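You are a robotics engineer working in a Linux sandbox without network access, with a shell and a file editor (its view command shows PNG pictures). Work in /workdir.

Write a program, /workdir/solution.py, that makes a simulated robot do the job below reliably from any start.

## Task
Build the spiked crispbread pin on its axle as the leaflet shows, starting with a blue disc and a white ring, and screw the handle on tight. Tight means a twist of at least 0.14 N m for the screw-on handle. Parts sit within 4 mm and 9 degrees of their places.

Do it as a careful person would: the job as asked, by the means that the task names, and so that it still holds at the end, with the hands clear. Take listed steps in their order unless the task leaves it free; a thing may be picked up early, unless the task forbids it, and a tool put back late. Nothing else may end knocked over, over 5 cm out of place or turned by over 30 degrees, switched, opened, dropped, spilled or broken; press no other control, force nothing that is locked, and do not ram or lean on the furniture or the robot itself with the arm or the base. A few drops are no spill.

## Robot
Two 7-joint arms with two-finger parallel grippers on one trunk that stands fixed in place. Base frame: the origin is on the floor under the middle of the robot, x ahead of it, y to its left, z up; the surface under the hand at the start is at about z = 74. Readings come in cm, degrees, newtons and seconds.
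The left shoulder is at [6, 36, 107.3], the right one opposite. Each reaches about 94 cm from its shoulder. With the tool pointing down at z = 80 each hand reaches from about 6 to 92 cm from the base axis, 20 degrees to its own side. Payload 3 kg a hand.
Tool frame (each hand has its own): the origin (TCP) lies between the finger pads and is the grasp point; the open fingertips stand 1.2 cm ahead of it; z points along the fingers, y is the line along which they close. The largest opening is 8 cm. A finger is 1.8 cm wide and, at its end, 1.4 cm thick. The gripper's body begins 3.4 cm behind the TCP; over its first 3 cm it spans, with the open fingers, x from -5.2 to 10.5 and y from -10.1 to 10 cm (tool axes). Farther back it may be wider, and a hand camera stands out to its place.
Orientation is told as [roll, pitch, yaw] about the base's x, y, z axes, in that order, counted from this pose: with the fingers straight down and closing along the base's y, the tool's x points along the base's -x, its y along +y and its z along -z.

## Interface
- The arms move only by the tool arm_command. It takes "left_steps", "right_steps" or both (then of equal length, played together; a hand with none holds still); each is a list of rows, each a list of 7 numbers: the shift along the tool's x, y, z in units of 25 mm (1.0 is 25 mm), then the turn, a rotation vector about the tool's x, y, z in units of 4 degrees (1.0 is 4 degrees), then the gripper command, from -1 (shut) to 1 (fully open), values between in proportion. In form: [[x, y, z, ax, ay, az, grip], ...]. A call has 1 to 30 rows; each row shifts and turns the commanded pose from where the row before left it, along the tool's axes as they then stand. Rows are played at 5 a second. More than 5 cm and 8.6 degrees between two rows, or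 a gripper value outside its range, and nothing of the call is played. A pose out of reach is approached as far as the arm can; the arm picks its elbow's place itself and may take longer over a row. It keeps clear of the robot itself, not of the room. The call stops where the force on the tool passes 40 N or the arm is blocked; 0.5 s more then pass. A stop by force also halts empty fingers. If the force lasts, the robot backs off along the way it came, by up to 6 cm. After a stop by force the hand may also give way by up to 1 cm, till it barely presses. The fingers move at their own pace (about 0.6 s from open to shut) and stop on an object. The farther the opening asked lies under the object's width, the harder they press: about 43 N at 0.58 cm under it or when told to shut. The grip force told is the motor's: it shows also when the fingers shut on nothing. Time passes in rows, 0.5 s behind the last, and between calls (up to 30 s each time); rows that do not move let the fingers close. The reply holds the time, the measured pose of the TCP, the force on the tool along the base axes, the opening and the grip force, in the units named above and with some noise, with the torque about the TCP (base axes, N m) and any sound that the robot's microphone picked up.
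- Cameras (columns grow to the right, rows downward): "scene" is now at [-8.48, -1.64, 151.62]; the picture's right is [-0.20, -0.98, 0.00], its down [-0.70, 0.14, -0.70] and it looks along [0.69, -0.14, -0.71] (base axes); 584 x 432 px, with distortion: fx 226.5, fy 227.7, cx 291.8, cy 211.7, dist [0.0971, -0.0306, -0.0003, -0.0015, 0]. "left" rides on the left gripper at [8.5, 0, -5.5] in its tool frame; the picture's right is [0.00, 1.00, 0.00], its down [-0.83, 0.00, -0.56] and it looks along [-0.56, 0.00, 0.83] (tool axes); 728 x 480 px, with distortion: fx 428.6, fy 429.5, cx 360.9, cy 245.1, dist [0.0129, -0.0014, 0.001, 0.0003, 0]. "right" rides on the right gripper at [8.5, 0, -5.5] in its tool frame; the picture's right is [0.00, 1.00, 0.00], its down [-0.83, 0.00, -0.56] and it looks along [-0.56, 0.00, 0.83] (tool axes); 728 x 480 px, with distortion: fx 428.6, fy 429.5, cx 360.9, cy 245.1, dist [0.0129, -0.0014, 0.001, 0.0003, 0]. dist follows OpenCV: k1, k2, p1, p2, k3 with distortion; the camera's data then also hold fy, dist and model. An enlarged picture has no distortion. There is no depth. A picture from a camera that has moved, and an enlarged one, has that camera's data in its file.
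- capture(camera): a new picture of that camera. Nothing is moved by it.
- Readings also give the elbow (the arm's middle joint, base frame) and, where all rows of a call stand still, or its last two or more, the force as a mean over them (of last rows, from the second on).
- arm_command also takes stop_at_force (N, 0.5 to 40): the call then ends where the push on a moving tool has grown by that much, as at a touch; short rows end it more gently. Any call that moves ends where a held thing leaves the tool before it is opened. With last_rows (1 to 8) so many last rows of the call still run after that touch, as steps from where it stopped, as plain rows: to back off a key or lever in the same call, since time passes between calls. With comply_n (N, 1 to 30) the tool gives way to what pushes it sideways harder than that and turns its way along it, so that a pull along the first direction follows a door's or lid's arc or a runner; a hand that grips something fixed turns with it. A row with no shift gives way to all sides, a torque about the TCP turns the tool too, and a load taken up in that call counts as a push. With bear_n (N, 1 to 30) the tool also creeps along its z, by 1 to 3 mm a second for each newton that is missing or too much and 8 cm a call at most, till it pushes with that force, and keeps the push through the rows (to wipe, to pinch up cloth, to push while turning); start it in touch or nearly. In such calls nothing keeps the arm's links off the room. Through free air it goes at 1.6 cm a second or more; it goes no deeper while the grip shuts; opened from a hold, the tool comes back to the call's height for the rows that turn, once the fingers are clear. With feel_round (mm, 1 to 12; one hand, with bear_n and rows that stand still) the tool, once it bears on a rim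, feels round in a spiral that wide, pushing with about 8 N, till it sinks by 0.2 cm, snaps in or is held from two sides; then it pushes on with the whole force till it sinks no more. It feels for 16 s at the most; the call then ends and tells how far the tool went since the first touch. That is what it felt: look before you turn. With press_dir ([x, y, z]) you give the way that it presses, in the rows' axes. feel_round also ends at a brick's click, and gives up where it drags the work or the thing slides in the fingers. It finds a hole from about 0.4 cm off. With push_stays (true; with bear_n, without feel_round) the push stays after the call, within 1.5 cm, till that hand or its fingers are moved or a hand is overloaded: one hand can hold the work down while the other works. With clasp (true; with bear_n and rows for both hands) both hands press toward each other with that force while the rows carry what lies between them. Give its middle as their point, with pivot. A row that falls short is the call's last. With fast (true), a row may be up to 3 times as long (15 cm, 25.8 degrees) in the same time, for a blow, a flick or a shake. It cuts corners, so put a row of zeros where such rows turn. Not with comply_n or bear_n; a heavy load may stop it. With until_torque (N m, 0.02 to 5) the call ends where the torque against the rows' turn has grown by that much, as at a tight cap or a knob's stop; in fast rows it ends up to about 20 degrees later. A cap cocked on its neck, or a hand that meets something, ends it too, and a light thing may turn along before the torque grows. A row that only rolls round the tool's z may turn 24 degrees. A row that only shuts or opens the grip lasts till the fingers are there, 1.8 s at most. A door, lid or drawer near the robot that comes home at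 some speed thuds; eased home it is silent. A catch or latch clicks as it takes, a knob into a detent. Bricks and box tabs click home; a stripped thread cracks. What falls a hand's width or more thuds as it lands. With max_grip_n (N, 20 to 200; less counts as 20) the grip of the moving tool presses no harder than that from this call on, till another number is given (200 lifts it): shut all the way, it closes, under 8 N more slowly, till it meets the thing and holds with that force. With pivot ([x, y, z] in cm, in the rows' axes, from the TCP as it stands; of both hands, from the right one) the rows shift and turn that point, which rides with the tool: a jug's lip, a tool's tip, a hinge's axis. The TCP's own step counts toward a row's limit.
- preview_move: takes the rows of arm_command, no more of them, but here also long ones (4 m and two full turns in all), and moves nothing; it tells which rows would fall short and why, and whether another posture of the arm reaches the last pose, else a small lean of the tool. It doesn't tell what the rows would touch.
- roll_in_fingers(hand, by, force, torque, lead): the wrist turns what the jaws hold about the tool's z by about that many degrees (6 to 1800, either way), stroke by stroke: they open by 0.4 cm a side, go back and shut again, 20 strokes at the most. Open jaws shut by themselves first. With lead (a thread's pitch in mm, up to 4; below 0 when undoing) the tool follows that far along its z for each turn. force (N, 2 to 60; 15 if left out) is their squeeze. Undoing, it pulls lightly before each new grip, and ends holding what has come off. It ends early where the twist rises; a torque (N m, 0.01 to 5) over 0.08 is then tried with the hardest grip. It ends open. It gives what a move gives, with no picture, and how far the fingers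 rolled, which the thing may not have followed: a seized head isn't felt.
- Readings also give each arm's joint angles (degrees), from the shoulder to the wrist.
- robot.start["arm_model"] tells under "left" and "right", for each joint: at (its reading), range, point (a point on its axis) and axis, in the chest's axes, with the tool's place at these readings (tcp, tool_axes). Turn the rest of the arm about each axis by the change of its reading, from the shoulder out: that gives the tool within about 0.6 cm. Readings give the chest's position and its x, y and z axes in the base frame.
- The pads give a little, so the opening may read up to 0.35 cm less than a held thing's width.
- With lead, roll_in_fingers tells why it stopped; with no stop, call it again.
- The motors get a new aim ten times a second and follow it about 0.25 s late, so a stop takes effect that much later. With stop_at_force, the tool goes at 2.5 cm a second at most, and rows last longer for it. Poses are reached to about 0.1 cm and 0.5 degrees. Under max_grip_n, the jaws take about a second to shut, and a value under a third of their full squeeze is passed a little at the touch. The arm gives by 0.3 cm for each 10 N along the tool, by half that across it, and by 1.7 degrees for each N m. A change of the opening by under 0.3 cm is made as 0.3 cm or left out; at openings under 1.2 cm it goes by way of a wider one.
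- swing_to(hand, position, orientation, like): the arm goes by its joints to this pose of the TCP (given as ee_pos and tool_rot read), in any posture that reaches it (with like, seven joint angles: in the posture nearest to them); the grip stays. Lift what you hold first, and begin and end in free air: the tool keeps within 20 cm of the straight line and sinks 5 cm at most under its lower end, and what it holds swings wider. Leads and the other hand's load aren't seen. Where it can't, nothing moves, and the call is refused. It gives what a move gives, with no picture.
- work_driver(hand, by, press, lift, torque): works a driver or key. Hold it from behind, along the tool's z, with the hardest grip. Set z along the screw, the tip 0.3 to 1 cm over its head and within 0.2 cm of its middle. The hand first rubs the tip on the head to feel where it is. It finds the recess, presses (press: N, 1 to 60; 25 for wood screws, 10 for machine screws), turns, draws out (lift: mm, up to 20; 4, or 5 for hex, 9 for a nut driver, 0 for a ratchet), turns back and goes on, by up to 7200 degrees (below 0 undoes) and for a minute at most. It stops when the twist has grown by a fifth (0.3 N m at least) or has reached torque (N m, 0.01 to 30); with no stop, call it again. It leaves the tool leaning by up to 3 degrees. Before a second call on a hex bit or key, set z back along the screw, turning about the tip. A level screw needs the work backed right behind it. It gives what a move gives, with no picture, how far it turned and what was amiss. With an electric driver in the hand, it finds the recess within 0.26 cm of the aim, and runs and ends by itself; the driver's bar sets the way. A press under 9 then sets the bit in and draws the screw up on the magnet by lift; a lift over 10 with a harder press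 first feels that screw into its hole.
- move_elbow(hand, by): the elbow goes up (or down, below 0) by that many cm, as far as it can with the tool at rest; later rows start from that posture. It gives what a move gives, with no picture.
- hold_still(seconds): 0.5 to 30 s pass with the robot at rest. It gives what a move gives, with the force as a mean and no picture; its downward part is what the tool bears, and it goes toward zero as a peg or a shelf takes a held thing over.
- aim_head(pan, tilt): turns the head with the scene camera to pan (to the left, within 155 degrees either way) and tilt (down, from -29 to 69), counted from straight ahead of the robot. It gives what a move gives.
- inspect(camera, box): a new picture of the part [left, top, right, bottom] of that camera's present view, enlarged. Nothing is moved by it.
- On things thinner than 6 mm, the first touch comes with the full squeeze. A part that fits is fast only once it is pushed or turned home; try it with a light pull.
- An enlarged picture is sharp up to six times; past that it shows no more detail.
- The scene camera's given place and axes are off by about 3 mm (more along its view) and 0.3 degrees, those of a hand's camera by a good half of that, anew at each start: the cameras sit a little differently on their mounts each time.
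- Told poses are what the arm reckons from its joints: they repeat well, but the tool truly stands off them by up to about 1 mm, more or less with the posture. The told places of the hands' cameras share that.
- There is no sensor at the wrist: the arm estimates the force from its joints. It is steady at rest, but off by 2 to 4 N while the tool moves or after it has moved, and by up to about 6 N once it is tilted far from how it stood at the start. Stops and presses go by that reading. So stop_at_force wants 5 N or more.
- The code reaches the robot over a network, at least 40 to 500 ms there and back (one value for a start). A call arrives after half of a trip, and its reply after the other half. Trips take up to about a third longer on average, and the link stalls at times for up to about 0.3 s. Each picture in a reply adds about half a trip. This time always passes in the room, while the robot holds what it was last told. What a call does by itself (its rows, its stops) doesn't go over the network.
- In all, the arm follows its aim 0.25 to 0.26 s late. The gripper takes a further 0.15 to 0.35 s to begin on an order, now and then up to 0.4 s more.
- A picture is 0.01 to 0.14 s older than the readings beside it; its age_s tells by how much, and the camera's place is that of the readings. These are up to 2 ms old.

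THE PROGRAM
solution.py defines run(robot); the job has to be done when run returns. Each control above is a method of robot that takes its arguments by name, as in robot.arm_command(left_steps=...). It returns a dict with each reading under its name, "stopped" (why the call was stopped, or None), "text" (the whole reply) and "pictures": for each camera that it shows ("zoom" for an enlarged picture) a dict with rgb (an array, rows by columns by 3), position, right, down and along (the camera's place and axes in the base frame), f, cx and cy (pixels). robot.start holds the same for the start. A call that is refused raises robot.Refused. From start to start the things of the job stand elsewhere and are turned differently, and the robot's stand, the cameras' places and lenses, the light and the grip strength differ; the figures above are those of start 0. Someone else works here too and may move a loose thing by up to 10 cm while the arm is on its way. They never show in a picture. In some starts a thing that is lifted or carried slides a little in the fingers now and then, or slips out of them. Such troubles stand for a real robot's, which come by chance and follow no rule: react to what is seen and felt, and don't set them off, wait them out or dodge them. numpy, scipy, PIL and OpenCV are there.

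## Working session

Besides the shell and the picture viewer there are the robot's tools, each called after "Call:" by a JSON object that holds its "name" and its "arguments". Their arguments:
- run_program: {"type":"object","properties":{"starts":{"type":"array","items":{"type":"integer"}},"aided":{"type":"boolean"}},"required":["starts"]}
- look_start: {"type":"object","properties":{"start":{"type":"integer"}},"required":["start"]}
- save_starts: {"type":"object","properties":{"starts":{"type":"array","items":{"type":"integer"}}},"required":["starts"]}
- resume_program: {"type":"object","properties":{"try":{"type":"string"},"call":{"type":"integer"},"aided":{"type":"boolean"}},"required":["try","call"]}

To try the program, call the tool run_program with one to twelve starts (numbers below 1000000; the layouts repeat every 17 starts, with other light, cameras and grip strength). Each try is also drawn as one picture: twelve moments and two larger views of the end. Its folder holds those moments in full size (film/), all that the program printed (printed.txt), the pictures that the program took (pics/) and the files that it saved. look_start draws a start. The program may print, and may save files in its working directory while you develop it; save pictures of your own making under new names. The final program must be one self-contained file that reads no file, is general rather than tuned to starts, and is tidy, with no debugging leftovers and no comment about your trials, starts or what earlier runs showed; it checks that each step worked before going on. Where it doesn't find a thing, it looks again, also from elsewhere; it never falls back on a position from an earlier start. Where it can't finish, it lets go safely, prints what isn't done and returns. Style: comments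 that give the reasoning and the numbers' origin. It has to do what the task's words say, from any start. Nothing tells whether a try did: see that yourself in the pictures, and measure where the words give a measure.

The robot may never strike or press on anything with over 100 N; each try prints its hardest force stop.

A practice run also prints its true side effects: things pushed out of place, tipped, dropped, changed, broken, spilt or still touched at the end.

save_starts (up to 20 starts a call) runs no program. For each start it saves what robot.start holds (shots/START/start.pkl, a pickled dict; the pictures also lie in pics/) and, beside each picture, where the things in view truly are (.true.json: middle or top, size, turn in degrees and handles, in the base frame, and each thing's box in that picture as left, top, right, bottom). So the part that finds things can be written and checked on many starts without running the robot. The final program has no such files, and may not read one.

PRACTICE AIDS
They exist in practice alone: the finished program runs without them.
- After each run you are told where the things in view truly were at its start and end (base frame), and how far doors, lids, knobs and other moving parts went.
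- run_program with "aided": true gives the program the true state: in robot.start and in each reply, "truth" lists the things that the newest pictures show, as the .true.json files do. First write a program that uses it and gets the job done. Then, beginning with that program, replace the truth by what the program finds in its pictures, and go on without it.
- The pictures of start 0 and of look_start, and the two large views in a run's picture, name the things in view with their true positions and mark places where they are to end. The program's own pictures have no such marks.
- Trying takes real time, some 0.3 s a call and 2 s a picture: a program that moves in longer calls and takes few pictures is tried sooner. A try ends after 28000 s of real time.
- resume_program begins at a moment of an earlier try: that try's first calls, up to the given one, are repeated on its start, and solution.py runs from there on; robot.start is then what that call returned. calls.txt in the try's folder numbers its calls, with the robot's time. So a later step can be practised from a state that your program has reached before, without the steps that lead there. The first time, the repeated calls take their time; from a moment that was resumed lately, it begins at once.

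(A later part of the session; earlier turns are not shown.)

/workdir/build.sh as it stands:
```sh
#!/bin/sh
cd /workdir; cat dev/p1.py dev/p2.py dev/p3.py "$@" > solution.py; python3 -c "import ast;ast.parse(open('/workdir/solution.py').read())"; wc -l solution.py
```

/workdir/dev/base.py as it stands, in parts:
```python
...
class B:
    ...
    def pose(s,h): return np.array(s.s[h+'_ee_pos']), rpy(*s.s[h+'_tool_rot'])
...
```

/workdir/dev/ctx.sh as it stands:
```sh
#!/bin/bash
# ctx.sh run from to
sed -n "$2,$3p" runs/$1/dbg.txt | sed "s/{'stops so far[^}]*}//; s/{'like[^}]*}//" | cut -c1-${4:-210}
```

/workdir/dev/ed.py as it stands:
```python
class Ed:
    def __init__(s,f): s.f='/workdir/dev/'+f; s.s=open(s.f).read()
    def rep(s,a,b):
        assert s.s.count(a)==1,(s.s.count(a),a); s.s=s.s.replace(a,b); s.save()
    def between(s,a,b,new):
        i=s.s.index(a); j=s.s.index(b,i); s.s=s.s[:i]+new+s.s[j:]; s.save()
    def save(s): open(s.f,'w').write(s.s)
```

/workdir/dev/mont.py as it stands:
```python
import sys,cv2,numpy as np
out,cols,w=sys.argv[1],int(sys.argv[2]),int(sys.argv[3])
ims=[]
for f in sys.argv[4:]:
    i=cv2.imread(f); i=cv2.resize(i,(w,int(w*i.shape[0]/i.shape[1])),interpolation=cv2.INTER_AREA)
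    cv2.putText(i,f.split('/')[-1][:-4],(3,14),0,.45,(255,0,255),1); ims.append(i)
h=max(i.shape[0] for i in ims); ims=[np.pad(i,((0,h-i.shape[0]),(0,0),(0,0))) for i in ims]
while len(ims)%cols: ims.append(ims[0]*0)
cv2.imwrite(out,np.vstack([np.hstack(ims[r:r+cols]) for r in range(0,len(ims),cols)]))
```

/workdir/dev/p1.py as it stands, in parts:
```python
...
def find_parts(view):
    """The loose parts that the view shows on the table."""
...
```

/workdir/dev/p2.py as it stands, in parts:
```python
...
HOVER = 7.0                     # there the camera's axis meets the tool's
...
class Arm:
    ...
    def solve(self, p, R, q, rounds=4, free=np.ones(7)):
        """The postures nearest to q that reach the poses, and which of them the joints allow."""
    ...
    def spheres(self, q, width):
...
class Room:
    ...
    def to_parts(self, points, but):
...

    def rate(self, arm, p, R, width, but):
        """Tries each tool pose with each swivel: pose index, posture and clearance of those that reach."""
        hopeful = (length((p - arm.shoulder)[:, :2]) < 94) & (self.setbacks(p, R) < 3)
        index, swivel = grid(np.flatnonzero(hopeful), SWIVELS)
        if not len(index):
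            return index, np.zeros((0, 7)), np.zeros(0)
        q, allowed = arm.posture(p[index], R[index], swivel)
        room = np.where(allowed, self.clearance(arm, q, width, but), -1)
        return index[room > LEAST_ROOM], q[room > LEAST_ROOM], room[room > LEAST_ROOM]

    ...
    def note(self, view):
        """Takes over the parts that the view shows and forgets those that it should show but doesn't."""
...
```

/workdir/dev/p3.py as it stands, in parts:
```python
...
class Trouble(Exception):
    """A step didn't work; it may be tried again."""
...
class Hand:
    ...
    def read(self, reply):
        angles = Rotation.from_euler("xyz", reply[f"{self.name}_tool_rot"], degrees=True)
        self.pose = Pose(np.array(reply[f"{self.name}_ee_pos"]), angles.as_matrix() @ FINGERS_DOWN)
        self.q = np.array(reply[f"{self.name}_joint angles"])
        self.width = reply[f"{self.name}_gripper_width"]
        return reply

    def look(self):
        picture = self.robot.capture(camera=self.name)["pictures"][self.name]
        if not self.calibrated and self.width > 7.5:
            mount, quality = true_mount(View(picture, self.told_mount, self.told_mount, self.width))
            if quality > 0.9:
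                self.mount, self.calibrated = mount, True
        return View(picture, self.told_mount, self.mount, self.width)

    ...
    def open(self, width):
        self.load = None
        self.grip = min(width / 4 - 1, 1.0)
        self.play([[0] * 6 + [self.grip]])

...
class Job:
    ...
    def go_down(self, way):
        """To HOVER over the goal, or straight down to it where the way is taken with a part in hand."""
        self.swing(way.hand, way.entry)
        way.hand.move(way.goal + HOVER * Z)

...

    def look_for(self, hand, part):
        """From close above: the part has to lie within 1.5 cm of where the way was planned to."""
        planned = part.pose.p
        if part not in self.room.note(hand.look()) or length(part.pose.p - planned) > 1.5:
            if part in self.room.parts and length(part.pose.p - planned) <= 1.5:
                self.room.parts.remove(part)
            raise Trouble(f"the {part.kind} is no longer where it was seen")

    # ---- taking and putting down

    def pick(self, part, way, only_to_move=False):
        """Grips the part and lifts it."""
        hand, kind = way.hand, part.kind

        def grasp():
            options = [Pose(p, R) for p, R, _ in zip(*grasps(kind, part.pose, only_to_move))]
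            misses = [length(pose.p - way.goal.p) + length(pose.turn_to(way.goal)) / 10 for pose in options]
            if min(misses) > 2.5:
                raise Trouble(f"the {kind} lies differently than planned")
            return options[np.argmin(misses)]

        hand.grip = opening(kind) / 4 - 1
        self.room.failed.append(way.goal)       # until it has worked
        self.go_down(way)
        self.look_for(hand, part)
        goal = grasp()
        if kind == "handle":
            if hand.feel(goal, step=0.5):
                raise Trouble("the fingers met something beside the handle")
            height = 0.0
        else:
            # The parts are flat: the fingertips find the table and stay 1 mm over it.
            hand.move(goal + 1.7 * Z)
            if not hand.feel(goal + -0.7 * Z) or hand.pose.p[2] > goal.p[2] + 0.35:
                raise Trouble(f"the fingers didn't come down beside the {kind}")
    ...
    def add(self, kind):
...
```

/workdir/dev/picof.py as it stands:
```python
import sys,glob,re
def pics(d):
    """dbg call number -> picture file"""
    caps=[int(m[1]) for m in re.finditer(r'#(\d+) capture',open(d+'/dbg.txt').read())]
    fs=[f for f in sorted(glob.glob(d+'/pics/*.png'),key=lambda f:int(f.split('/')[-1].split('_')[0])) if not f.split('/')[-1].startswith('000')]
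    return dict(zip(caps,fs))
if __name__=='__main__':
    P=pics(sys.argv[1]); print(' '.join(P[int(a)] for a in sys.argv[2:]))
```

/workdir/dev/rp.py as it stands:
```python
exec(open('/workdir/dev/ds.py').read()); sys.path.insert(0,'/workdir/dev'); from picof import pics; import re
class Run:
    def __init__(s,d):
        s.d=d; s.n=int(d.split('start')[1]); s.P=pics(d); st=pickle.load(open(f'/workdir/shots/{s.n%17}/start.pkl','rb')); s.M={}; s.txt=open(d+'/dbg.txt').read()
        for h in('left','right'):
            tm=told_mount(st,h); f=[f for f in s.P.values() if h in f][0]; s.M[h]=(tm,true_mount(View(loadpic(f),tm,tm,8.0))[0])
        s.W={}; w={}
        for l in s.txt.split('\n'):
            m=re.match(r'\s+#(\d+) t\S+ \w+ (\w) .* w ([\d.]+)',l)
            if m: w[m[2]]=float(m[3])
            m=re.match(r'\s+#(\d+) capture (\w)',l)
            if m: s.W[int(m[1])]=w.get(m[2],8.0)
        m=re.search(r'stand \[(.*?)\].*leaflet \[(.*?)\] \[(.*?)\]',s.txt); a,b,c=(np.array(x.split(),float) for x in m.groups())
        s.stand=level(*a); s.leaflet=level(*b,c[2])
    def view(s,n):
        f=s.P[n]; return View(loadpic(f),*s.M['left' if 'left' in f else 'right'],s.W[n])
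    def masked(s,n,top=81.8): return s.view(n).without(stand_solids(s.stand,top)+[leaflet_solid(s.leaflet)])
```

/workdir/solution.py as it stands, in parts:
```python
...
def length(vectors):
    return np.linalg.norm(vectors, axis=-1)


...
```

```bash
cd /workdir && cat > /tmp/e5.py <<'E'
import sys; sys.path.insert(0,'/workdir/dev')
from ed import Ed
e=Ed('p2.py')
e.rep('''    def rate(self, arm''','''    def is_blocked(self, hand, goal, but):
        """Whether the hand, going on to this pose, would meet a loose part."""
        q, _ = hand.arm.solve(goal.p[None], goal.R[None], hand.q[None], rounds=6)
        centres, radii = hand.arm.spheres(q, hand.width)
        return (self.to_parts(centres, but) < radii).any()

    def rate(self, arm''')
e=Ed('p3.py')
e.between('    def look_for(self, hand, part):','    # ---- taking and putting down','''    def approach(self, part, way):
        """Goes down to HOVER and looks: the part has to lie within 1.5 cm of where the way was
        planned to, with nothing in the fingers' way. Returns the goal, moved with the part."""
        planned = part.pose.p
        self.go_down(way)
        seen = part in self.room.note(way.hand.look())
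        if not seen and part in self.room.parts:
            self.room.parts.remove(part)
        if not seen or length(part.pose.p - planned) > 1.5:
            raise Trouble(f"the {part.kind} is no longer where it was seen")
        goal = way.goal + (part.pose.p - planned) * [1, 1, 0]
        if self.room.is_blocked(way.hand, goal, part):
            raise Trouble(f"another part lies too near the {part.kind}")
        return goal

''')
e.rep('''        self.go_down(way)
        self.look_for(hand, part)
        goal = grasp()
''','''        self.approach(part, way)
        goal = grasp()
''')
e.rep('''        self.go_down(way)
        self.look_for(hand, part)
        goal = way.goal + (part.pose.p - planned) * [1, 1, 0]
''','''        goal = self.approach(part, way)
''')
e.rep('''        """To HOVER over the goal, or straight down to it where the way is taken with a part in hand."""
''','''        """Takes the way as far as HOVER over its goal."""
''')
E
python3 /tmp/e5.py; ./build.sh dev/dbg.py; python3 - <<'E'
import ast,re
src=open('/workdir/solution.py').read().split('# ======== development')[0]
t=ast.parse(src)
names=set()
for n in t.body:
    if isinstance(n,(ast.FunctionDef,ast.ClassDef)):
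        names.add(n.name)
        if isinstance(n,ast.ClassDef): names|={m.name for m in n.body if isinstance(m,ast.FunctionDef)}
    if isinstance(n,ast.Assign):
        for x in ast.walk(n.targets[0]):
            if isinstance(x,ast.Name): names.add(x.id)
print([n for n in names if len(re.findall(r'\b'+n+r'\b',src))<2 and not n.startswith('__')])
print(sum(len(l)>110 for l in src.split('\n')),'lines >110; >120:',sum(len(l)>120 for l in src.split('\n')))
E
```

```text
1730 solution.py
['HANDLE_BROAD', 'run']
12 lines >110; >120: 0
```

Call:
{"name": "run_program", "arguments": {"starts": [100,101,102,103,104,105,106,107,108,109,110,115]}}

```text
start 100: the program ran to its end; ended at 1090 s after 528 calls; force stops 0; side effects: none; picture: runs/016_start100/film.png
truly, at the start (base frame, cm): end disc middle [58.7, 19.8, 74.4], turned 31.0 degrees; white spiked ring middle [46.2, -43.7, 74.5], turned 113.0 degrees; ring spacer middle [79.3, -8.9, 74.4], turned -22.0 degrees; green spiked ring middle [39.3, 6.4, 74.5], turned -94.0 degrees; ring spacer middle [58.2, -40.7, 74.4], turned 114.0 degrees; white spiked ring middle [44.7, -15.4, 74.5], turned 84.0 degrees; ring spacer middle [53.3, 2.3, 74.4], turned 140.0 degrees; green spiked ring middle [71.5, 17.9, 74.5], turned 137.0 degrees; ring spacer middle [78.3, -34.8, 74.4], turned 26.0 degrees; white spiked ring middle [65.8, -28.7, 74.5], turned 14.0 degrees; ring spacer middle [64.5, 8.8, 74.4], turned 105.0 degrees; green spiked ring middle [74.7, -15.7, 74.5], turned -2.0 degrees; end disc middle [40.0, -32.7, 74.4], turned -150.0 degrees; screw-on handle middle [69.6, -4.2, 75.5], turned -29.0 degrees; pin axle middle [62.0, -10.0, 85.4], turned -90.0 degrees
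truly, at the end (base frame, cm): end disc middle [62.1, -10.0, 82.2], turned 34.0 degrees; white spiked ring middle [62.0, -10.0, 91.1], turned 87.0 degrees; green spiked ring middle [62.0, -10.0, 89.2], turned -93.0 degrees; white spiked ring middle [62.0, -10.0, 83.2], turned 87.0 degrees; ring spacer middle [62.0, -10.1, 84.2], turned 138.0 degrees; green spiked ring middle [62.0, -10.0, 85.2], turned 177.0 degrees; white spiked ring middle [62.0, -10.0, 87.2], turned 87.0 degrees; ring spacer middle [62.0, -10.0, 86.2], turned 109.0 degrees; green spiked ring middle [62.0, -10.0, 93.1], turned -3.0 degrees; end disc middle [61.9, -10.0, 94.1], turned -154.0 degrees; screw-on handle middle [62.0, -10.0, 98.3], turned 4.0 degrees
Trying again: the spacer isn't between the fingers.
Done: 13 parts are on the axle and the handle took a twist of 0.43 N m.
calls 528 wall 2250s cpu 91s

start 101: the program ran to its end; ended at 1029 s after 500 calls; force stops 0; side effects: none; picture: runs/016_start101/film.png
truly, at the start (base frame, cm): end disc middle [67.8, 29.5, 74.4], turned 75.0 degrees; white spiked ring middle [68.5, 12.4, 74.5], turned -48.0 degrees; ring spacer middle [78.1, 19.8, 74.4], turned -103.0 degrees; green spiked ring middle [51.5, 17.8, 74.5], turned -173.0 degrees; ring spacer middle [83.7, 7.2, 74.4], turned -111.0 degrees; white spiked ring middle [63.9, -25.3, 74.5], turned 96.0 degrees; ring spacer middle [85.6, 33.0, 74.4], turned 30.0 degrees; green spiked ring middle [86.7, -1.0, 74.5], turned -173.0 degrees; ring spacer middle [77.1, -26.4, 74.4], turned -142.0 degrees; white spiked ring middle [53.1, 8.8, 74.5], turned -13.0 degrees; ring spacer middle [76.3, 36.7, 74.4], turned -9.0 degrees; green spiked ring middle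 [86.0, 20.8, 74.5], turned 51.0 degrees; end disc middle [59.0, -1.1, 74.4], turned -39.0 degrees; screw-on handle middle [82.0, -14.9, 75.5], turned -164.0 degrees; pin axle middle [72.0, 0.0, 85.4], turned -90.0 degrees
truly, at the end (base frame, cm): end disc middle [72.0, -0.1, 94.1], turned 71.0 degrees; white spiked ring middle [72.0, 0.0, 91.1], turned -4.0 degrees; green spiked ring middle [72.0, -0.1, 85.2], turned 179.0 degrees; white spiked ring middle [72.0, -0.1, 83.2], turned 87.0 degrees; green spiked ring middle [72.0, 0.0, 93.1], turned 87.0 degrees; white spiked ring middle [72.0, -0.1, 87.2], turned -4.0 degrees; green spiked ring middle [72.0, 0.0, 89.2], turned 87.0 degrees; end disc middle [72.0, -0.1, 82.2], turned -39.0 degrees; screw-on handle middle [72.0, 0.0, 98.3], turned -19.0 degrees
Done: 13 parts are on the axle and the handle took a twist of 0.41 N m.
calls 500 wall 2254s cpu 110s

start 102: the program ran to its end; ended at 1009 s after 530 calls; force stops 0; side effects: none; picture: runs/016_start102/film.png
truly, at the start (base frame, cm): end disc middle [80.3, 8.5, 74.4], turned 1.0 degrees; white spiked ring middle [48.6, -25.9, 74.5], turned -150.0 degrees; ring spacer middle [71.8, 4.7, 74.4], turned -93.0 degrees; green spiked ring middle [88.7, -7.1, 74.5], turned 15.0 degrees; ring spacer middle [83.5, -19.5, 74.4], turned 19.0 degrees; white spiked ring middle [65.5, -22.1, 74.5], turned -18.0 degrees; ring spacer middle [77.6, -2.6, 74.4], turned -30.0 degrees; green spiked ring middle [64.5, 1.2, 74.5], turned -170.0 degrees; ring spacer middle [60.9, -12.4, 74.4], turned -169.0 degrees; white spiked ring middle [60.1, -33.3, 74.5], turned 111.0 degrees; ring spacer middle [64.4, 9.1, 74.4], turned -67.0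 degrees; green spiked ring middle [55.6, -3.0, 74.5], turned 114.0 degrees; end disc middle [77.4, -44.3, 74.4], turned -124.0 degrees; screw-on handle middle [78.9, -30.0, 75.5], turned -143.0 degrees; pin axle middle [72.0, -10.0, 85.4], turned -90.0 degrees
truly, at the end (base frame, cm): end disc middle [72.0, -10.0, 94.1], turned -2.0 degrees; white spiked ring middle [72.0, -10.0, 91.1], turned 177.0 degrees; ring spacer middle [71.9, -10.0, 86.2], turned -53.0 degrees; green spiked ring middle [72.0, -10.0, 93.1], turned -4.0 degrees; ring spacer middle [72.0, -10.1, 90.2], turned 46.0 degrees; white spiked ring middle [72.0, -10.0, 87.2], turned -3.0 degrees; ring spacer middle [72.0, -10.0, 92.1], turned -35.0 degrees; green spiked ring middle [72.0, -10.0, 89.2], turned 178.0 degrees; ring spacer middle [71.9, -10.1, 88.2], turned 160.0 degrees; white spiked ring middle [72.0, -10.0, 83.2], turned 86.0 degrees; ring spacer middle [72.0, -10.0, 84.2], turned -104.0 degrees; green spiked ring middle [72.0, -10.0, 85.2], turned 87.0 degrees; end disc middle [72.0, -10.1, 82.2], turned -129.0 degrees; screw-on handle middle [72.0, -10.0, 98.3], turned -26.0 degrees
Done: 13 parts are on the axle and the handle took a twist of 0.52 N m.
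calls 530 wall 2105s cpu 101s

start 103: the program ran to its end; ended at 965 s after 487 calls; force stops 0; side effects: none; picture: runs/016_start103/film.png
truly, at the start (base frame, cm): end disc middle [75.8, -6.7, 74.4], turned 13.0 degrees; white spiked ring middle [43.3, -15.8, 74.5], turned -37.0 degrees; ring spacer middle [53.3, -14.7, 74.4], turned -148.0 degrees; green spiked ring middle [45.3, 4.3, 74.5], turned 129.0 degrees; ring spacer middle [72.6, -34.8, 74.4], turned -12.0 degrees; white spiked ring middle [41.9, -26.9, 74.5], turned -52.0 degrees; ring spacer middle [55.7, 2.0, 74.4], turned -62.0 degrees; green spiked ring middle [56.1, 12.7, 74.5], turned 151.0 degrees; ring spacer middle [50.4, -6.5, 74.4], turned -108.0 degrees; white spiked ring middle [58.2, -23.1, 74.5], turned -38.0 degrees; ring spacer middle [68.7, 28.1, 74.4], turned 120.0 degrees; green spiked ring middle [66.8, 18.3, 74.5], turned -102.0 degrees; end disc middle [61.0, -35.1, 74.4], turned 123.0 degrees; screw-on handle middle [61.2, -46.3, 75.5], turned -72.0 degrees; pin axle middle [62.0, -10.0, 85.4], turned -90.0 degrees
truly, at the end (base frame, cm): end disc middle [61.9, -10.0, 94.1], turned 10.0 degrees; white spiked ring middle [62.0, -10.0, 87.2], turned -93.0 degrees; green spiked ring middle [62.0, -10.0, 85.2], turned 87.0 degrees; ring spacer middle [62.0, -10.0, 86.2], turned -14.0 degrees; white spiked ring middle [62.0, -10.0, 91.1], turned -3.0 degrees; ring spacer middle [61.9, -10.0, 90.2], turned -30.0 degrees; green spiked ring middle [62.0, -10.0, 89.2], turned 175.0 degrees; ring spacer middle [62.0, -10.0, 84.2], turned -82.0 degrees; white spiked ring middle [62.0, -10.0, 83.2], turned -92.0 degrees; green spiked ring middle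 [62.0, -10.0, 93.1], turned 177.0 degrees; end disc middle [62.0, -10.0, 82.2], turned 90.0 degrees; screw-on handle middle [62.0, -10.0, 98.3], turned 3.0 degrees
Trying again: the green slipped out of the fingers.
Done: 13 parts are on the axle and the handle took a twist of 0.46 N m.
calls 487 wall 2095s cpu 84s

start 104: the program ran to its end; ended at 854 s after 464 calls; force stops 0; side effects: none; picture: runs/016_start104/film.png
truly, at the start (base frame, cm): end disc middle [41.8, 10.9, 74.4], turned -128.0 degrees; white spiked ring middle [53.8, 10.5, 74.5], turned -162.0 degrees; ring spacer middle [68.8, -4.4, 74.4], turned 101.0 degrees; green spiked ring middle [56.6, 24.1, 74.5], turned 9.0 degrees; ring spacer middle [55.5, -27.0, 74.4], turned -2.0 degrees; white spiked ring middle [62.2, -42.1, 74.5], turned 6.0 degrees; ring spacer middle [69.8, 8.7, 74.4], turned -82.0 degrees; green spiked ring middle [63.4, -15.8, 74.5], turned 94.0 degrees; ring spacer middle [71.4, -18.6, 74.4], turned -12.0 degrees; white spiked ring middle [67.1, -28.1, 74.5], turned -148.0 degrees; ring spacer middle [61.8, 7.8, 74.4], turned -113.0 degrees; green spiked ring middle [45.8, 23.1, 74.5], turned 170.0 degrees; end disc middle [49.2, -14.3, 74.4], turned 133.0 degrees; screw-on handle middle [72.4, -10.9, 75.5], turned 175.0 degrees; pin axle middle [57.0, -5.0, 85.4], turned -90.0 degrees
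truly, at the end (base frame, cm): end disc middle [57.0, -5.0, 82.2], turned -133.0 degrees; white spiked ring middle [57.0, -5.0, 87.2], turned -93.0 degrees; green spiked ring middle [57.0, -5.0, 85.2], turned -1.0 degrees; white spiked ring middle [57.0, -5.0, 83.2], turned -4.0 degrees; green spiked ring middle [57.0, -5.0, 93.1], turned -94.0 degrees; white spiked ring middle [57.0, -5.0, 91.1], turned -96.0 degrees; green spiked ring middle [57.0, -5.0, 89.2], turned 176.0 degrees; end disc middle [56.9, -5.0, 94.1], turned 113.0 degrees; screw-on handle middle [57.0, -5.0, 98.3], turned -16.0 degrees
Done: 13 parts are on the axle and the handle took a twist of 0.44 N m.
calls 464 wall 1901s cpu 80s

start 105: the program ran to its end; ended at 953 s after 492 calls; force stops 0; side effects: none; picture: runs/016_start105/film.png
truly, at the start (base frame, cm): end disc middle [69.3, 30.6, 74.4], turned 76.0 degrees; white spiked ring middle [73.0, 17.2, 74.5], turned -171.0 degrees; ring spacer middle [83.1, 23.4, 74.4], turned -176.0 degrees; green spiked ring middle [64.5, 18.9, 74.5], turned 105.0 degrees; ring spacer middle [79.3, -11.4, 74.4], turned -93.0 degrees; white spiked ring middle [57.2, -20.7, 74.5], turned 178.0 degrees; ring spacer middle [63.7, -2.1, 74.4], turned 175.0 degrees; green spiked ring middle [54.3, 26.2, 74.5], turned -56.0 degrees; ring spacer middle [64.0, -28.6, 74.4], turned -150.0 degrees; white spiked ring middle [85.6, 10.4, 74.5], turned 179.0 degrees; ring spacer middle [69.1, -14.2, 74.4], turned -110.0 degrees; green spiked ring middle [52.4, 4.7, 74.5], turned 79.0 degrees; end disc middle [92.2, -34.1, 74.4], turned 77.0 degrees; screw-on handle middle [80.8, -20.7, 75.5], turned 126.0 degrees; pin axle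 middle [72.0, 0.0, 85.4], turned -90.0 degrees
truly, at the end (base frame, cm): end disc middle [72.0, 0.0, 94.1], turned 71.0 degrees; white spiked ring middle [72.0, 0.0, 87.2], turned 176.0 degrees; green spiked ring middle [72.0, 0.0, 89.2], turned 86.0 degrees; white spiked ring middle [72.0, 0.0, 83.2], turned 175.0 degrees; green spiked ring middle [72.0, 0.0, 93.1], turned -95.0 degrees; white spiked ring middle [72.0, 0.0, 91.1], turned 175.0 degrees; green spiked ring middle [72.0, 0.0, 85.2], turned 85.0 degrees; end disc middle [72.0, 0.0, 82.2], turned 73.0 degrees; screw-on handle middle [72.0, 0.0, 98.3], turned -166.0 degrees
Done: 13 parts are on the axle and the handle took a twist of 0.42 N m.
calls 492 wall 2128s cpu 95s

start 106: the program ran to its end; ended at 947 s after 510 calls; force stops 0; side effects: none; picture: runs/016_start106/film.png
truly, at the start (base frame, cm): end disc middle [82.7, 27.2, 74.4], turned 5.0 degrees; white spiked ring middle [68.6, -27.4, 74.5], turned 123.0 degrees; ring spacer middle [63.4, 18.1, 74.4], turned 132.0 degrees; green spiked ring middle [47.3, 24.0, 74.5], turned -107.0 degrees; ring spacer middle [77.1, -11.8, 74.4], turned -138.0 degrees; white spiked ring middle [69.2, -14.2, 74.5], turned 14.0 degrees; ring spacer middle [75.4, -3.4, 74.4], turned 94.0 degrees; green spiked ring middle [54.6, 0.5, 74.5], turned -140.0 degrees; ring spacer middle [53.7, -28.9, 74.4], turned 108.0 degrees; white spiked ring middle [63.1, -37.3, 74.5], turned 35.0 degrees; ring spacer middle [56.2, 35.7, 74.4], turned -114.0 degrees; green spiked ring middle [70.3, 7.8, 74.5], turned 88.0 degrees; end disc middle [88.4, -38.8, 74.4], turned 141.0 degrees; screw-on handle middle [80.6, -25.9, 75.5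], turned -123.0 degrees; pin axle middle [67.0, -5.0, 85.4], turned -90.0 degrees
truly, at the end (base frame, cm): end disc middle [67.0, -5.1, 94.1], turned 2.0 degrees; white spiked ring middle [67.0, -5.0, 87.2], turned 177.0 degrees; green spiked ring middle [67.0, -5.0, 89.2], turned -94.0 degrees; ring spacer middle [66.8, -5.1, 88.2], turned -142.0 degrees; white spiked ring middle [67.0, -5.0, 91.1], turned -2.0 degrees; green spiked ring middle [67.0, -5.0, 85.2], turned 177.0 degrees; white spiked ring middle [67.0, -5.0, 83.2], turned 86.0 degrees; green spiked ring middle [67.0, -5.0, 93.1], turned 177.0 degrees; end disc middle [66.9, -5.0, 82.2], turned 138.0 degrees; screw-on handle middle [67.0, -5.0, 98.3], turned -20.0 degrees
Done: 13 parts are on the axle and the handle took a twist of 0.52 N m.
calls 510 wall 2179s cpu 105s

start 107: the program ran to its end; ended at 996 s after 474 calls; force stops 0; side effects: none; picture: runs/016_start107/film.png
truly, at the start (base frame, cm): end disc middle [46.1, 5.6, 74.4], turned -75.0 degrees; white spiked ring middle [75.8, -30.3, 74.5], turned 123.0 degrees; ring spacer middle [69.7, -20.6, 74.4], turned -143.0 degrees; green spiked ring middle [54.3, -20.8, 74.5], turned 51.0 degrees; ring spacer middle [70.6, -46.5, 74.4], turned -44.0 degrees; white spiked ring middle [64.3, -34.1, 74.5], turned -31.0 degrees; ring spacer middle [62.2, 24.1, 74.4], turned -152.0 degrees; green spiked ring middle [55.0, 10.7, 74.5], turned 75.0 degrees; ring spacer middle [80.0, -10.5, 74.4], turned 140.0 degrees; white spiked ring middle [70.1, -10.3, 74.5], turned 59.0 degrees; ring spacer middle [34.6, 9.7, 74.4], turned 51.0 degrees; green spiked ring middle [68.0, 15.7, 74.5], turned -126.0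 degrees; end disc middle [49.9, -38.3, 74.4], turned 152.0 degrees; screw-on handle middle [72.5, -1.0, 75.5], turned -136.0 degrees; pin axle middle [62.0, -10.0, 85.4], turned -90.0 degrees
truly, at the end (base frame, cm): end disc middle [62.0, -10.1, 82.2], turned -80.0 degrees; white spiked ring middle [62.0, -10.0, 87.2], turned 175.0 degrees; green spiked ring middle [62.0, -10.0, 85.2], turned -3.0 degrees; white spiked ring middle [62.0, -10.1, 83.2], turned -5.0 degrees; ring spacer middle [61.9, -10.0, 90.2], turned -157.0 degrees; green spiked ring middle [62.0, -10.0, 89.2], turned 88.0 degrees; ring spacer middle [61.9, -10.0, 86.2], turned 135.0 degrees; white spiked ring middle [62.0, -10.0, 91.1], turned -5.0 degrees; ring spacer middle [62.0, -10.0, 84.2], turned 47.0 degrees; green spiked ring middle [62.0, -10.0, 93.1], turned 175.0 degrees; end disc middle [62.0, -10.0, 94.1], turned 146.0 degrees; screw-on handle middle [62.0, -10.0, 98.3], turned 3.0 degrees
Done: 13 parts are on the axle and the handle took a twist of 0.45 N m.
calls 474 wall 2172s cpu 89s

start 108: the program ran to its end; ended at 1436 s after 827 calls; force stops 0; side effects: none; picture: runs/016_start108/film.png
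truly, at the start (base frame, cm): end disc middle [85.2, 46.2, 74.4], turned -169.0 degrees; white spiked ring middle [84.4, -17.1, 74.5], turned 144.0 degrees; ring spacer middle [89.0, -9.0, 74.4], turned 159.0 degrees; green spiked ring middle [71.2, 29.6, 74.5], turned -43.0 degrees; ring spacer middle [67.5, -31.4, 74.4], turned 126.0 degrees; white spiked ring middle [70.3, -9.8, 74.5], turned -59.0 degrees; ring spacer middle [79.0, -4.4, 74.4], turned -134.0 degrees; green spiked ring middle [56.5, 23.9, 74.5], turned -155.0 degrees; ring spacer middle [68.7, 14.2, 74.4], turned 167.0 degrees; white spiked ring middle [54.2, 13.3, 74.5], turned -41.0 degrees; ring spacer middle [76.6, 20.4, 74.4], turned 23.0 degrees; green spiked ring middle [85.5, 26.0, 74.5], turned -172.0 degrees; end disc middle [59.0, 0.0, 74.4], turned 130.0 degrees; screw-on handle middle [59.2, -34.4, 75.5], turned 30.0 degrees; pin axle middle [72.0, 5.0, 85.4], turned -90.0 degrees
truly, at the end (base frame, cm): end disc middle [72.0, 4.9, 94.1], turned -173.0 degrees; white spiked ring middle [72.0, 5.0, 91.1], turned 177.0 degrees; green spiked ring middle [72.0, 5.0, 89.2], turned -2.0 degrees; white spiked ring middle [72.0, 5.0, 87.2], turned -91.0 degrees; green spiked ring middle [72.0, 5.0, 85.2], turned 176.0 degrees; white spiked ring middle [72.0, 5.0, 83.2], turned -92.0 degrees; green spiked ring middle [72.0, 5.0, 93.1], turned 177.0 degrees; end disc middle [71.9, 5.0, 82.2], turned 128.0 degrees; screw-on handle middle [72.0, 5.0, 98.3], turned -16.0 degrees
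Trying again: the fingers didn't come down beside the white.
Done: 13 parts are on the axle and the handle took a twist of 0.51 N m.
calls 827 wall 3073s cpu 205s

start 109: the program ran to its end; ended at 922 s after 489 calls; force stops 0; side effects: none; picture: runs/016_start109/film.png
truly, at the start (base frame, cm): end disc middle [64.3, 8.5, 74.4], turned 38.0 degrees; white spiked ring middle [46.5, 7.3, 74.5], turned -146.0 degrees; ring spacer middle [74.1, 8.5, 74.4], turned -123.0 degrees; green spiked ring middle [53.1, 24.8, 74.5], turned -127.0 degrees; ring spacer middle [46.7, -8.7, 74.4], turned 7.0 degrees; white spiked ring middle [58.0, -20.4, 74.5], turned -171.0 degrees; ring spacer middle [64.0, -35.6, 74.4], turned 154.0 degrees; green spiked ring middle [80.7, -14.8, 74.5], turned 61.0 degrees; ring spacer middle [66.4, -19.9, 74.4], turned 0.0 degrees; white spiked ring middle [87.5, -34.4, 74.5], turned -164.0 degrees; ring spacer middle [52.6, -11.1, 74.4], turned 70.0 degrees; green spiked ring middle [81.7, 8.1, 74.5], turned -82.0 degrees; end disc middle [70.6, -44.0, 74.4], turned -26.0 degrees; screw-on handle middle [79.5, -2.7, 75.5], turned 114.0 degrees; pin axle middle [67.0, -10.0, 85.4], turned -90.0 degrees
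truly, at the end (base frame, cm): end disc middle [67.0, -10.0, 94.1], turned 33.0 degrees; white spiked ring middle [67.0, -10.0, 87.2], turned -94.0 degrees; ring spacer middle [67.0, -10.1, 90.2], turned 4.0 degrees; green spiked ring middle [67.0, -10.0, 89.2], turned -94.0 degrees; ring spacer middle [67.0, -10.0, 88.2], turned 2.0 degrees; white spiked ring middle [67.0, -10.0, 83.2], turned 177.0 degrees; ring spacer middle [67.0, -10.0, 86.2], turned 147.0 degrees; green spiked ring middle [67.0, -10.0, 85.2], turned 87.0 degrees; white spiked ring middle [67.0, -10.0, 91.1], turned 176.0 degrees; ring spacer middle [67.1, -10.0, 84.2], turned 67.0 degrees; green spiked ring middle [67.0, -10.0, 93.1], turned -94.0 degrees; end disc middle [67.1, -10.0, 82.2], turned -36.0 degrees; screw-on handle middle [67.0, -10.0, 98.3], turned 6.0 degrees
Done: 13 parts are on the axle and the handle took a twist of 0.58 N m.
calls 489 wall 2081s cpu 91s

start 110: the program ran to its end; ended at 956 s after 500 calls; force stops 0; side effects: none; picture: runs/016_start110/film.png
truly, at the start (base frame, cm): end disc middle [40.5, 20.0, 74.4], turned -95.0 degrees; white spiked ring middle [36.5, -2.4, 74.5], turned 121.0 degrees; ring spacer middle [81.3, 25.3, 74.4], turned -129.0 degrees; green spiked ring middle [57.7, 11.9, 74.5], turned 86.0 degrees; ring spacer middle [76.0, -18.0, 74.4], turned -103.0 degrees; white spiked ring middle [40.2, -20.4, 74.5], turned 163.0 degrees; ring spacer middle [73.6, 1.4, 74.4], turned -66.0 degrees; green spiked ring middle [79.1, 36.4, 74.5], turned -3.0 degrees; ring spacer middle [49.2, -8.9, 74.4], turned 62.0 degrees; white spiked ring middle [62.4, -15.1, 74.5], turned 35.0 degrees; ring spacer middle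 [74.0, 21.8, 74.4], turned 72.0 degrees; green spiked ring middle [66.6, 15.7, 74.5], turned 165.0 degrees; end disc middle [56.0, -26.8, 74.4], turned 170.0 degrees; screw-on handle middle [79.7, 14.0, 75.5], turned -46.0 degrees; pin axle middle [62.0, 0.0, 85.4], turned -90.0 degrees
truly, at the end (base frame, cm): end disc middle [62.0, 0.0, 94.1], turned -98.0 degrees; white spiked ring middle [62.0, 0.0, 87.2], turned 87.0 degrees; green spiked ring middle [62.0, 0.0, 85.2], turned 91.0 degrees; white spiked ring middle [62.0, 0.0, 91.1], turned 178.0 degrees; white spiked ring middle [62.0, 0.0, 83.2], turned 87.0 degrees; green spiked ring middle [62.0, 0.0, 89.2], turned 177.0 degrees; end disc middle [62.0, 0.0, 82.2], turned 169.0 degrees; screw-on handle middle [62.0, 0.0, 98.3], turned -15.0 degrees
Trying again: the green is no longer where it was seen.
Done: 13 parts are on the axle and the handle took a twist of 0.47 N m.
calls 500 wall 2132s cpu 79s

start 115: the program ran to its end; ended at 846 s after 485 calls; force stops 0; side effects: none; picture: runs/016_start115/film.png
truly, at the start (base frame, cm): end disc middle [63.6, 38.7, 74.4], turned -164.0 degrees; white spiked ring middle [42.4, -8.7, 74.5], turned 20.0 degrees; ring spacer middle [70.2, -2.6, 74.4], turned -122.0 degrees; green spiked ring middle [49.7, 38.4, 74.5], turned 165.0 degrees; ring spacer middle [77.4, -4.4, 74.4], turned -150.0 degrees; white spiked ring middle [47.3, -18.7, 74.5], turned -146.0 degrees; ring spacer middle [47.8, 21.8, 74.4], turned 122.0 degrees; green spiked ring middle [53.4, -1.7, 74.5], turned -98.0 degrees; ring spacer middle [73.5, -20.9, 74.4], turned -50.0 degrees; white spiked ring middle [44.8, 11.0, 74.5], turned -118.0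 degrees; ring spacer middle [57.5, 19.6, 74.4], turned 17.0 degrees; green spiked ring middle [70.5, 17.6, 74.5], turned -130.0 degrees; end disc middle [63.0, -16.1, 74.4], turned 155.0 degrees; screw-on handle middle [72.7, -12.2, 75.5], turned -178.0 degrees; pin axle middle [62.0, 5.0, 85.4], turned -90.0 degrees
truly, at the end (base frame, cm): end disc middle [62.0, 5.0, 94.1], turned -150.0 degrees; white spiked ring middle [62.0, 5.0, 87.2], turned -5.0 degrees; green spiked ring middle [62.0, 5.0, 85.2], turned 174.0 degrees; white spiked ring middle [62.0, 5.0, 91.1], turned -92.0 degrees; green spiked ring middle [62.0, 5.0, 93.1], turned -93.0 degrees; white spiked ring middle [62.0, 5.0, 83.2], turned -94.0 degrees; green spiked ring middle [62.0, 5.0, 89.2], turned 177.0 degrees; end disc middle [62.0, 5.0, 82.2], turned 152.0 degrees; screw-on handle middle [62.0, 5.0, 98.3], turned -12.0 degrees
Trying again: the white isn't between the fingers.
Trying again: the left hand didn't get through: stopped in row 7 (left hand): the held thing left the tool; the commanded pose is now the measured one.
Trying again: the left hand didn't get through: stopped in row 13 (left hand): the held thing left the tool; the commanded pose is now the measured one.
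Done: 13 parts are on the axle and the handle took a twist of 0.43 N m.
calls 485 wall 2134s cpu 61s
```

```bash
cd /workdir; cp solution.py dev/sol_016.py; mkdir -p dev/v016; cp dev/p[123].py dev/v016/; python3 dev/summ.py runs/016_* | grep -v "!!" | sed "s/held err.*Fmax (np.float64(\([0-9.]*\)).*/F \1/; s/'measure_axle': ([^)]*), //" | cut -c1-170; grep -h REFUSED runs/016_*/dbg.txt | cut -c8-230 | sed 's/^[0-9]* *//' | sort | uniq -c; grep -n "^> [pda][iurd]\|!!" runs/016_start108/dbg.txt | cut -c1-150 | head -90
```

```text
== runs/016_start100
  minq {'pick': (0.08, 17), 'check_load': (0.32, 52), 'sees_on_stack': (0.92, 14)} dz (-0.15, 0.16) F 7.8
  drags 3 puts 2 strokes 53 torques ['0.49', '0.062'] min room 1.7
== runs/016_start101
  minq {'pick': (0.69, 15), 'check_load': (0.29, 33), 'sees_on_stack': (0.93, 14)} dz (-0.21, 0.13) F 9.9
  drags 6 puts 1 strokes 53 torques ['0.544', '0.13'] min room 1.6
== runs/016_start102
  minq {'pick': (0.75, 17), 'check_load': (0.32, 71), 'sees_on_stack': (0.9, 14)} dz (-0.17, 0.08) F 12.1
  drags 4 puts 3 strokes 51 torques ['0.504', '-0.018'] min room 0.6
== runs/016_start103
  minq {'pick': (0.64, 16), 'check_load': (0.81, 15), 'sees_on_stack': (0.26, 18)} dz (-0.23, 0.07) F 8.0
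  drags 3 puts 1 strokes 52 torques ['0.548', '0.092'] min room 2.9
== runs/016_start104
  minq {'pick': (0.76, 16), 'check_load': (0.0, 52), 'sees_on_stack': (0.91, 14)} dz (-0.15, 0.09) F 10.7
  drags 1 puts 2 strokes 49 torques ['0.59', '0.146'] min room 2.6
== runs/016_start105
  minq {'pick': (0.72, 16), 'check_load': (0.35, 70), 'sees_on_stack': (0.89, 14)} dz (-0.13, 0.12) F 8.4
  drags 3 puts 2 strokes 53 torques ['0.286', '-0.136'] min room 2.9
== runs/016_start106
  minq {'pick': (0.72, 15), 'check_load': (0.41, 51), 'sees_on_stack': (0.86, 14)} dz (-0.25, 0.12) F 8.2
  drags 4 puts 1 strokes 58 torques ['0.332', '-0.184'] min room 2.3
== runs/016_start107
  minq {'pick': (0.69, 17), 'check_load': (0.32, 53), 'sees_on_stack': (0.92, 14)} dz (-0.12, 0.18) F 9.7
  drags 1 puts 3 strokes 50 torques ['0.38', '-0.072'] min room 1.7
== runs/016_start108
  minq {'pick': (0.69, 16), 'check_load': (0.38, 52), 'sees_on_stack': (0.92, 14)} dz (-0.15, 0.08) F 11.1
  drags 5 puts 2 strokes 58 torques ['0.558', '0.052'] min room 2.3
== runs/016_start109
  minq {'pick': (0.76, 15), 'check_load': (0.31, 51), 'sees_on_stack': (0.9, 14)} dz (-0.14, 0.15) F 9.5
  drags 3 puts 1 strokes 55 torques ['0.39', '-0.19'] min room 1.5
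== runs/016_start110
  minq {'pick': (0.72, 16), 'check_load': (0.36, 34), 'sees_on_stack': (0.93, 14)} dz (-0.08, 0.17) F 8.6
  drags 2 puts 2 strokes 53 torques ['0.442', '-0.03'] min room 2.2
== runs/016_start115
  minq {'pick': (0.07, 18), 'check_load': (0.68, 33), 'sees_on_stack': (0.91, 14)} dz (-0.12, 0.24) F 7.1
  drags 0 puts 1 strokes 57 torques ['0.534', '0.106'] min room 1.5
      2 REFUSED swing_to it found no way there; nothing moved
21:> add disc
22:> drag spacer@[68.59 13.98 74.42] way(left [64.66 16.2  76.59] [ 7.  0. 75.] room 3.0 shift [-3.86  1.04  0.  ])
33:> drag white@[ 84.34 -17.27  74.55] way(right [ 80.41 -19.49  76.82] [  7.   0. 105.] room 3.0 shift [-3.46  2.    0.  ])
45:> pick spacer@[78.94 -4.48 74.34] way(right [78.94 -4.48 75.3 ] [  0.   0. -15.] room 2.3 shift None)
59:> put_down  
71:> drag disc@[85.18 46.12 74.4 ] way(left [81.75 42.69 76.58] [ -7.   0. -60.] room 3.0 shift [-2.83  2.83  0.  ])
83:> drag green@[85.39 26.05 74.53] way(left [81.28 26.97 76.81] [ 7.  0. 90.] room 3.0 shift [-2.83 -2.83  0.  ])
94:> drag spacer@[88.92 -9.05 74.35] way(right [ 88.71 -12.78  76.66] [  7.  30. 180.] room 3.0 shift [ -4.4  -16.42   0.  ])
146:> pick disc@[58.84  0.03 74.43] way(left [58.84  0.03 75.3 ] [0. 0. 0.] room 3.0 shift None)
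174:> add white
214:> pick white@[ 81.31 -15.44  74.54] way(right [ 81.31 -15.44  75.3 ] [0. 0. 8.] room 3.0 shift None)
220:< pick !! Trouble("the fingers didn't come down beside the white")
221:< add !! Trouble("the fingers didn't come down beside the white")
226:> add white
266:> pick white@[54.22 13.25 74.55] way(left [54.22 13.25 75.3 ] [0.  0.  3.6] room 3.0 shift None)
290:> add spacer
369:> pick spacer@[76.58 20.4  74.43] way(left [76.58 20.4  75.3 ] [ 0.  0. 30.] room 3.0 shift None)
393:> add green
433:> pick green@[56.38 23.86 74.53] way(left [56.38 23.86 75.3 ] [ 0.   0.  -4.7] room 3.0 shift None)
462:> add spacer
525:> pick spacer@[ 67.29 -31.63  74.41] way(right [ 67.29 -31.63  75.3 ] [0. 0. 0.] room 3.0 shift None)
553:> add white
554:> pick white@[70.2  -9.94 74.54] way(right [70.2  -9.94 75.3 ] [ 0.   0.  47.3] room 3.0 shift None)
580:> add spacer
581:> pick spacer@[41.97  0.01 74.36] way(right [41.97  0.01 75.3 ] [ 0.  0. 15.] room 3.0 shift None)
606:> add green
607:> pick green@[71.12 29.51 74.53] way(left [71.12 29.51 75.3 ] [  0.    0.  -13.1] room 3.0 shift None)
632:> add spacer
633:> pick spacer@[35.83 -1.14 74.4 ] way(left [35.83 -1.14 75.3 ] [0. 0. 0.] room 3.0 shift None)
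657:> add white
658:> pick white@[ 81.24 -15.2   74.56] way(right [ 81.24 -15.2   75.3 ] [  0.    0.  -18.3] room 3.0 shift None)
684:> add spacer
685:> pick spacer@[65.31 14.86 74.43] way(left [65.31 14.86 75.3 ] [  0.   0. -15.] room 2.6 shift None)
712:> add green
713:> pick green@[83.14 23.5  74.53] way(left [83.14 23.5  75.3 ] [0.  0.  9.3] room 3.0 shift None)
759:> add disc
760:> pick disc@[82.61 48.15 74.45] way(left [82.61 48.15 75.3 ] [0. 0. 0.] room 3.0 shift None)
789:> pick handle@[ 58.92 -34.5   75.45] way(right [ 60.65 -33.49  75.58] [ 0.  45.  30.3] room 3.0 shift None)
800:> put_down  
816:> pick handle@[47.66 -0.38 77.49] way(right [47.66 -0.38 78.59] [ 0.  0. 61.] room 3.0 shift None)
```

```bash
cd /workdir && dev/ctx.sh 016_start108 94 108 175; dev/ctx.sh 016_start108 214 225 175; dev/ctx.sh 016_start108 515 526 120
```

```text
> drag spacer@[88.92 -9.05 74.35] way(right [ 88.71 -12.78  76.66] [  7.  30. 180.] room 3.0 shift [ -4.4  -16.42   0.  ])
  #76 t206.8 arm_c l n10 [75.25, 27.78, 104.91] [6.9, 0.0, 90.1] F [0.8, -0.1, 0.6] T 0.05 w 8.0 0.1 q [10, 33, -4, 73, 3, 81, 95]   
  #77 t210.1 swing l n0 [42.04, 44.98, 107.97] [-0.1, -0.1, 0.3] F [2.0, 0.7, -0.1] T -0.06 w 8.0 0.1 q [-13, -32, -1, 148, 0, 63, -13]   
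  #78 t214.1 swing r n0 [88.73, -12.71, 105.04] [7.2, 30.1, -179.9] F [-1.0, -1.5, 1.2] T 0.27 w 5.38 0.0 q [14, 51, 8, 53, -28, 52, -148]   
  #79 t217.0 arm_c r n11 [88.65, -12.83, 83.68] [6.6, 30.0, 179.8] F [-1.7, -2.3, 2.3] T 0.21 w 7.98 0.1 q [16, 67, 2, 56, -30, 34, -140]   
  #80 capture right
  #81 t218.7 arm_c r n3 [88.68, -12.69, 78.2] [7.2, 30.0, -179.9] F [-0.9, -1.3, 0.9] T 0.24 w 7.98 0.1 q [16, 75, 1, 48, -31, 33, -140]   
  #82 t222.0 arm_c r n14 [88.83, -12.55, 76.8] [6.7, 30.0, 179.8] F [-0.5, -3.0, 0.9] T 0.38 w 7.96 0.1 q [16, 78, 2, 44, -30, 34, -140] {'stop_at_force': 7} stopped in row 14
  #83 t227.6 arm_c r n25 [84.46, -28.9, 76.22] [5.9, 30.3, 179.6] F [-1.4, 0.7, 7.3] T 0.26 w 8.0 0.7 q [4, 60, -1, 81, -37, 12, -139] {'bear_n': 8, 'press_dir': [-0.5, -0.1, 
  #84 t229.0 arm_c r n4 [84.42, -28.94, 82.79] [7.0, 29.8, -179.8] F [-0.1, -0.9, -0.1] T -0.06 w 7.98 0.0 q [3, 52, 2, 86, -37, 16, -142]   
  #85 capture right
  #86 t231.8 arm_c r n9 [88.8, -12.7, 83.63] [7.1, 30.1, 179.6] F [-0.9, -3.2, -1.3] T 0.22 w 7.98 0.1 q [15, 68, 4, 54, -33, 36, -139]   
  #87 t232.6 arm_c r n1 [88.8, -12.72, 83.62] [7.1, 30.2, 179.7] F [-1.1, -2.8, -1.0] T 0.22 w 7.98 0.0 q [15, 68, 4, 54, -33, 35, -139]   
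  #88 t235.0 arm_c r n9 [88.81, -12.83, 104.96] [7.1, 30.1, 179.6] F [0.5, -2.1, -0.3] T 0.19 w 7.98 0.0 q [13, 52, 9, 52, -29, 53, -147]   
  #89 t239.5 swing r n0 [43.97, -24.98, 108.01] [0.1, 28.0, 0.0] F [1.6, -1.1, -0.3] T 0.08 w 7.98 0.0 q [14, -9, -1, 125, 6, 91, 12]   
> pick white@[ 81.31 -15.44  74.54] way(right [ 81.31 -15.44  75.3 ] [0. 0. 8.] room 3.0 shift None)
  #187 t391.7 swing r n0 [81.3, -15.47, 105.04] [0.1, -0.1, 7.8] F [1.1, -1.3, -0.3] T 0.11 w 7.98 0.2 q [16, 54, -1, 38, 1, 88, 7]   
  #188 t394.7 arm_c r n12 [81.31, -15.43, 82.32] [0.2, 0.0, 8.4] F [-0.4, -2.9, 1.6] T 0.07 w 6.97 0.1 q [16, 62, 0, 57, 1, 61, 7]   
  #189 capture right
  #190 t396.6 arm_c r n3 [81.25, -15.42, 76.88] [-0.3, 0.1, 8.4] F [-1.4, -0.8, 1.1] T 0.24 w 6.97 0.0 q [16, 68, -1, 54, 0, 58, 7]   
  #191 t398.9 arm_c r n16 [81.38, -15.46, 76.42] [-0.6, -0.1, 8.4] F [1.2, -1.7, 1.1] T 0.08 w 6.97 0.0 q [16, 69, -1, 53, 0, 58, 7] {'stop_at_force': 7} stopped in row 8 (rig
< pick !! Trouble("the fingers didn't come down beside the white")
< add !! Trouble("the fingers didn't come down beside the white")
> recover
  #192 t401.9 arm_c r n12 [81.39, -15.53, 104.92] [-0.1, -0.1, 7.8] F [-0.3, -0.3, 0.8] T 0.05 w 6.97 0.0 q [15, 55, 0, 37, 0, 88, 7]   
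  #193 t402.9 arm_c r n1 [81.37, -15.52, 104.95] [-0.1, -0.2, 8.3] F [-0.3, -1.3, 1.1] T 0.0 w 7.98 0.1 q [15, 55, 0, 38, 0, 88, 7]   
  #194 capture right
  #459 t784.8 arm_c r n1 [41.97, -45.06, 108.01] [-0.1, 0.0, 0.0] F [0.0, -3.0, 1.8] T 0.21 w 7.98 0.2 q [-13, -32, -1, 
  #460 t786.7 swing l n0 [42.0, 44.99, 107.97] [0.2, -0.1, 0.2] F [2.4, -0.9, 0.5] T 0.01 w 8.0 0.0 q [-13, -32, 0, 149,
  #461 t788.9 swing r n0 [49.99, -45.04, 107.97] [-0.1, 15.1, -0.3] F [-0.1, -0.8, 1.0] T 0.05 w 7.98 0.0 q [-12, -8, 2,
  #462 capture right
  #463 t791.4 arm_c r n1 [49.99, -45.03, 107.97] [-0.1, 15.1, -0.3] F [-0.1, -0.7, 1.0] T 0.06 w 7.98 0.1 q [-12, -8, 2,
  #464 t793.0 swing r n0 [68.03, -34.9, 108.01] [0.1, 0.0, -0.1] F [-0.2, -1.6, 0.4] T 0.05 w 7.98 0.0 q [0, 12, 1, 101,
  #465 capture right
  #466 t795.0 arm_c r n1 [68.05, -35.01, 108.05] [0.1, -0.1, -0.2] F [-0.5, -1.9, -0.1] T 0.11 w 7.98 0.1 q [0, 12, 1, 1
  #467 t797.0 swing r n0 [49.99, 0.01, 108.0] [0.0, 14.8, 0.1] F [1.4, -2.0, 0.3] T 0.04 w 7.98 0.1 q [36, 10, 1, 102, 9
  #468 capture right
> pick spacer@[ 67.29 -31.63  74.41] way(right [ 67.29 -31.63  75.3 ] [0. 0. 0.] room 3.0 shift None)
  #469 t801.6 swing r n0 [67.28, -31.59, 104.99] [0.0, 0.1, 0.0] F [-0.5, -3.2, 2.0] T 0.18 w 7.98 0.1 q [6, 12, -2, 105
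```

```bash
cd /workdir && python3 dev/mont.py pics/m1.png 3 480 $(python3 dev/picof.py runs/016_start108 80 85 90 189 194 468); cat > /tmp/a3.py <<'E'
exec(open('/workdir/dev/rp.py').read())
r=Run('/workdir/runs/016_start108')
for c in (80,85,90,189,194,465,468): print(c,[(p.kind[0],*p.pose.p[:2].round().astype(int).tolist()) for p in find_parts(r.masked(c))])
E
python3 /tmp/a3.py
```

```text
80 [('s', 89, -9)]
85 []
90 [('s', 67, -32), ('s', 42, 0), ('h', 59, -35)]
189 [('w', 81, -15), ('s', 89, -21)]
194 [('w', 81, -15)]
465 [('s', 67, -32), ('w', 81, -15), ('w', 70, -10)]
468 [('s', 65, 15), ('s', 67, -31), ('s', 42, 0), ('g', 71, 29), ('w', 70, -10), ('w', 81, -15), ('s', 38, -2)]
```

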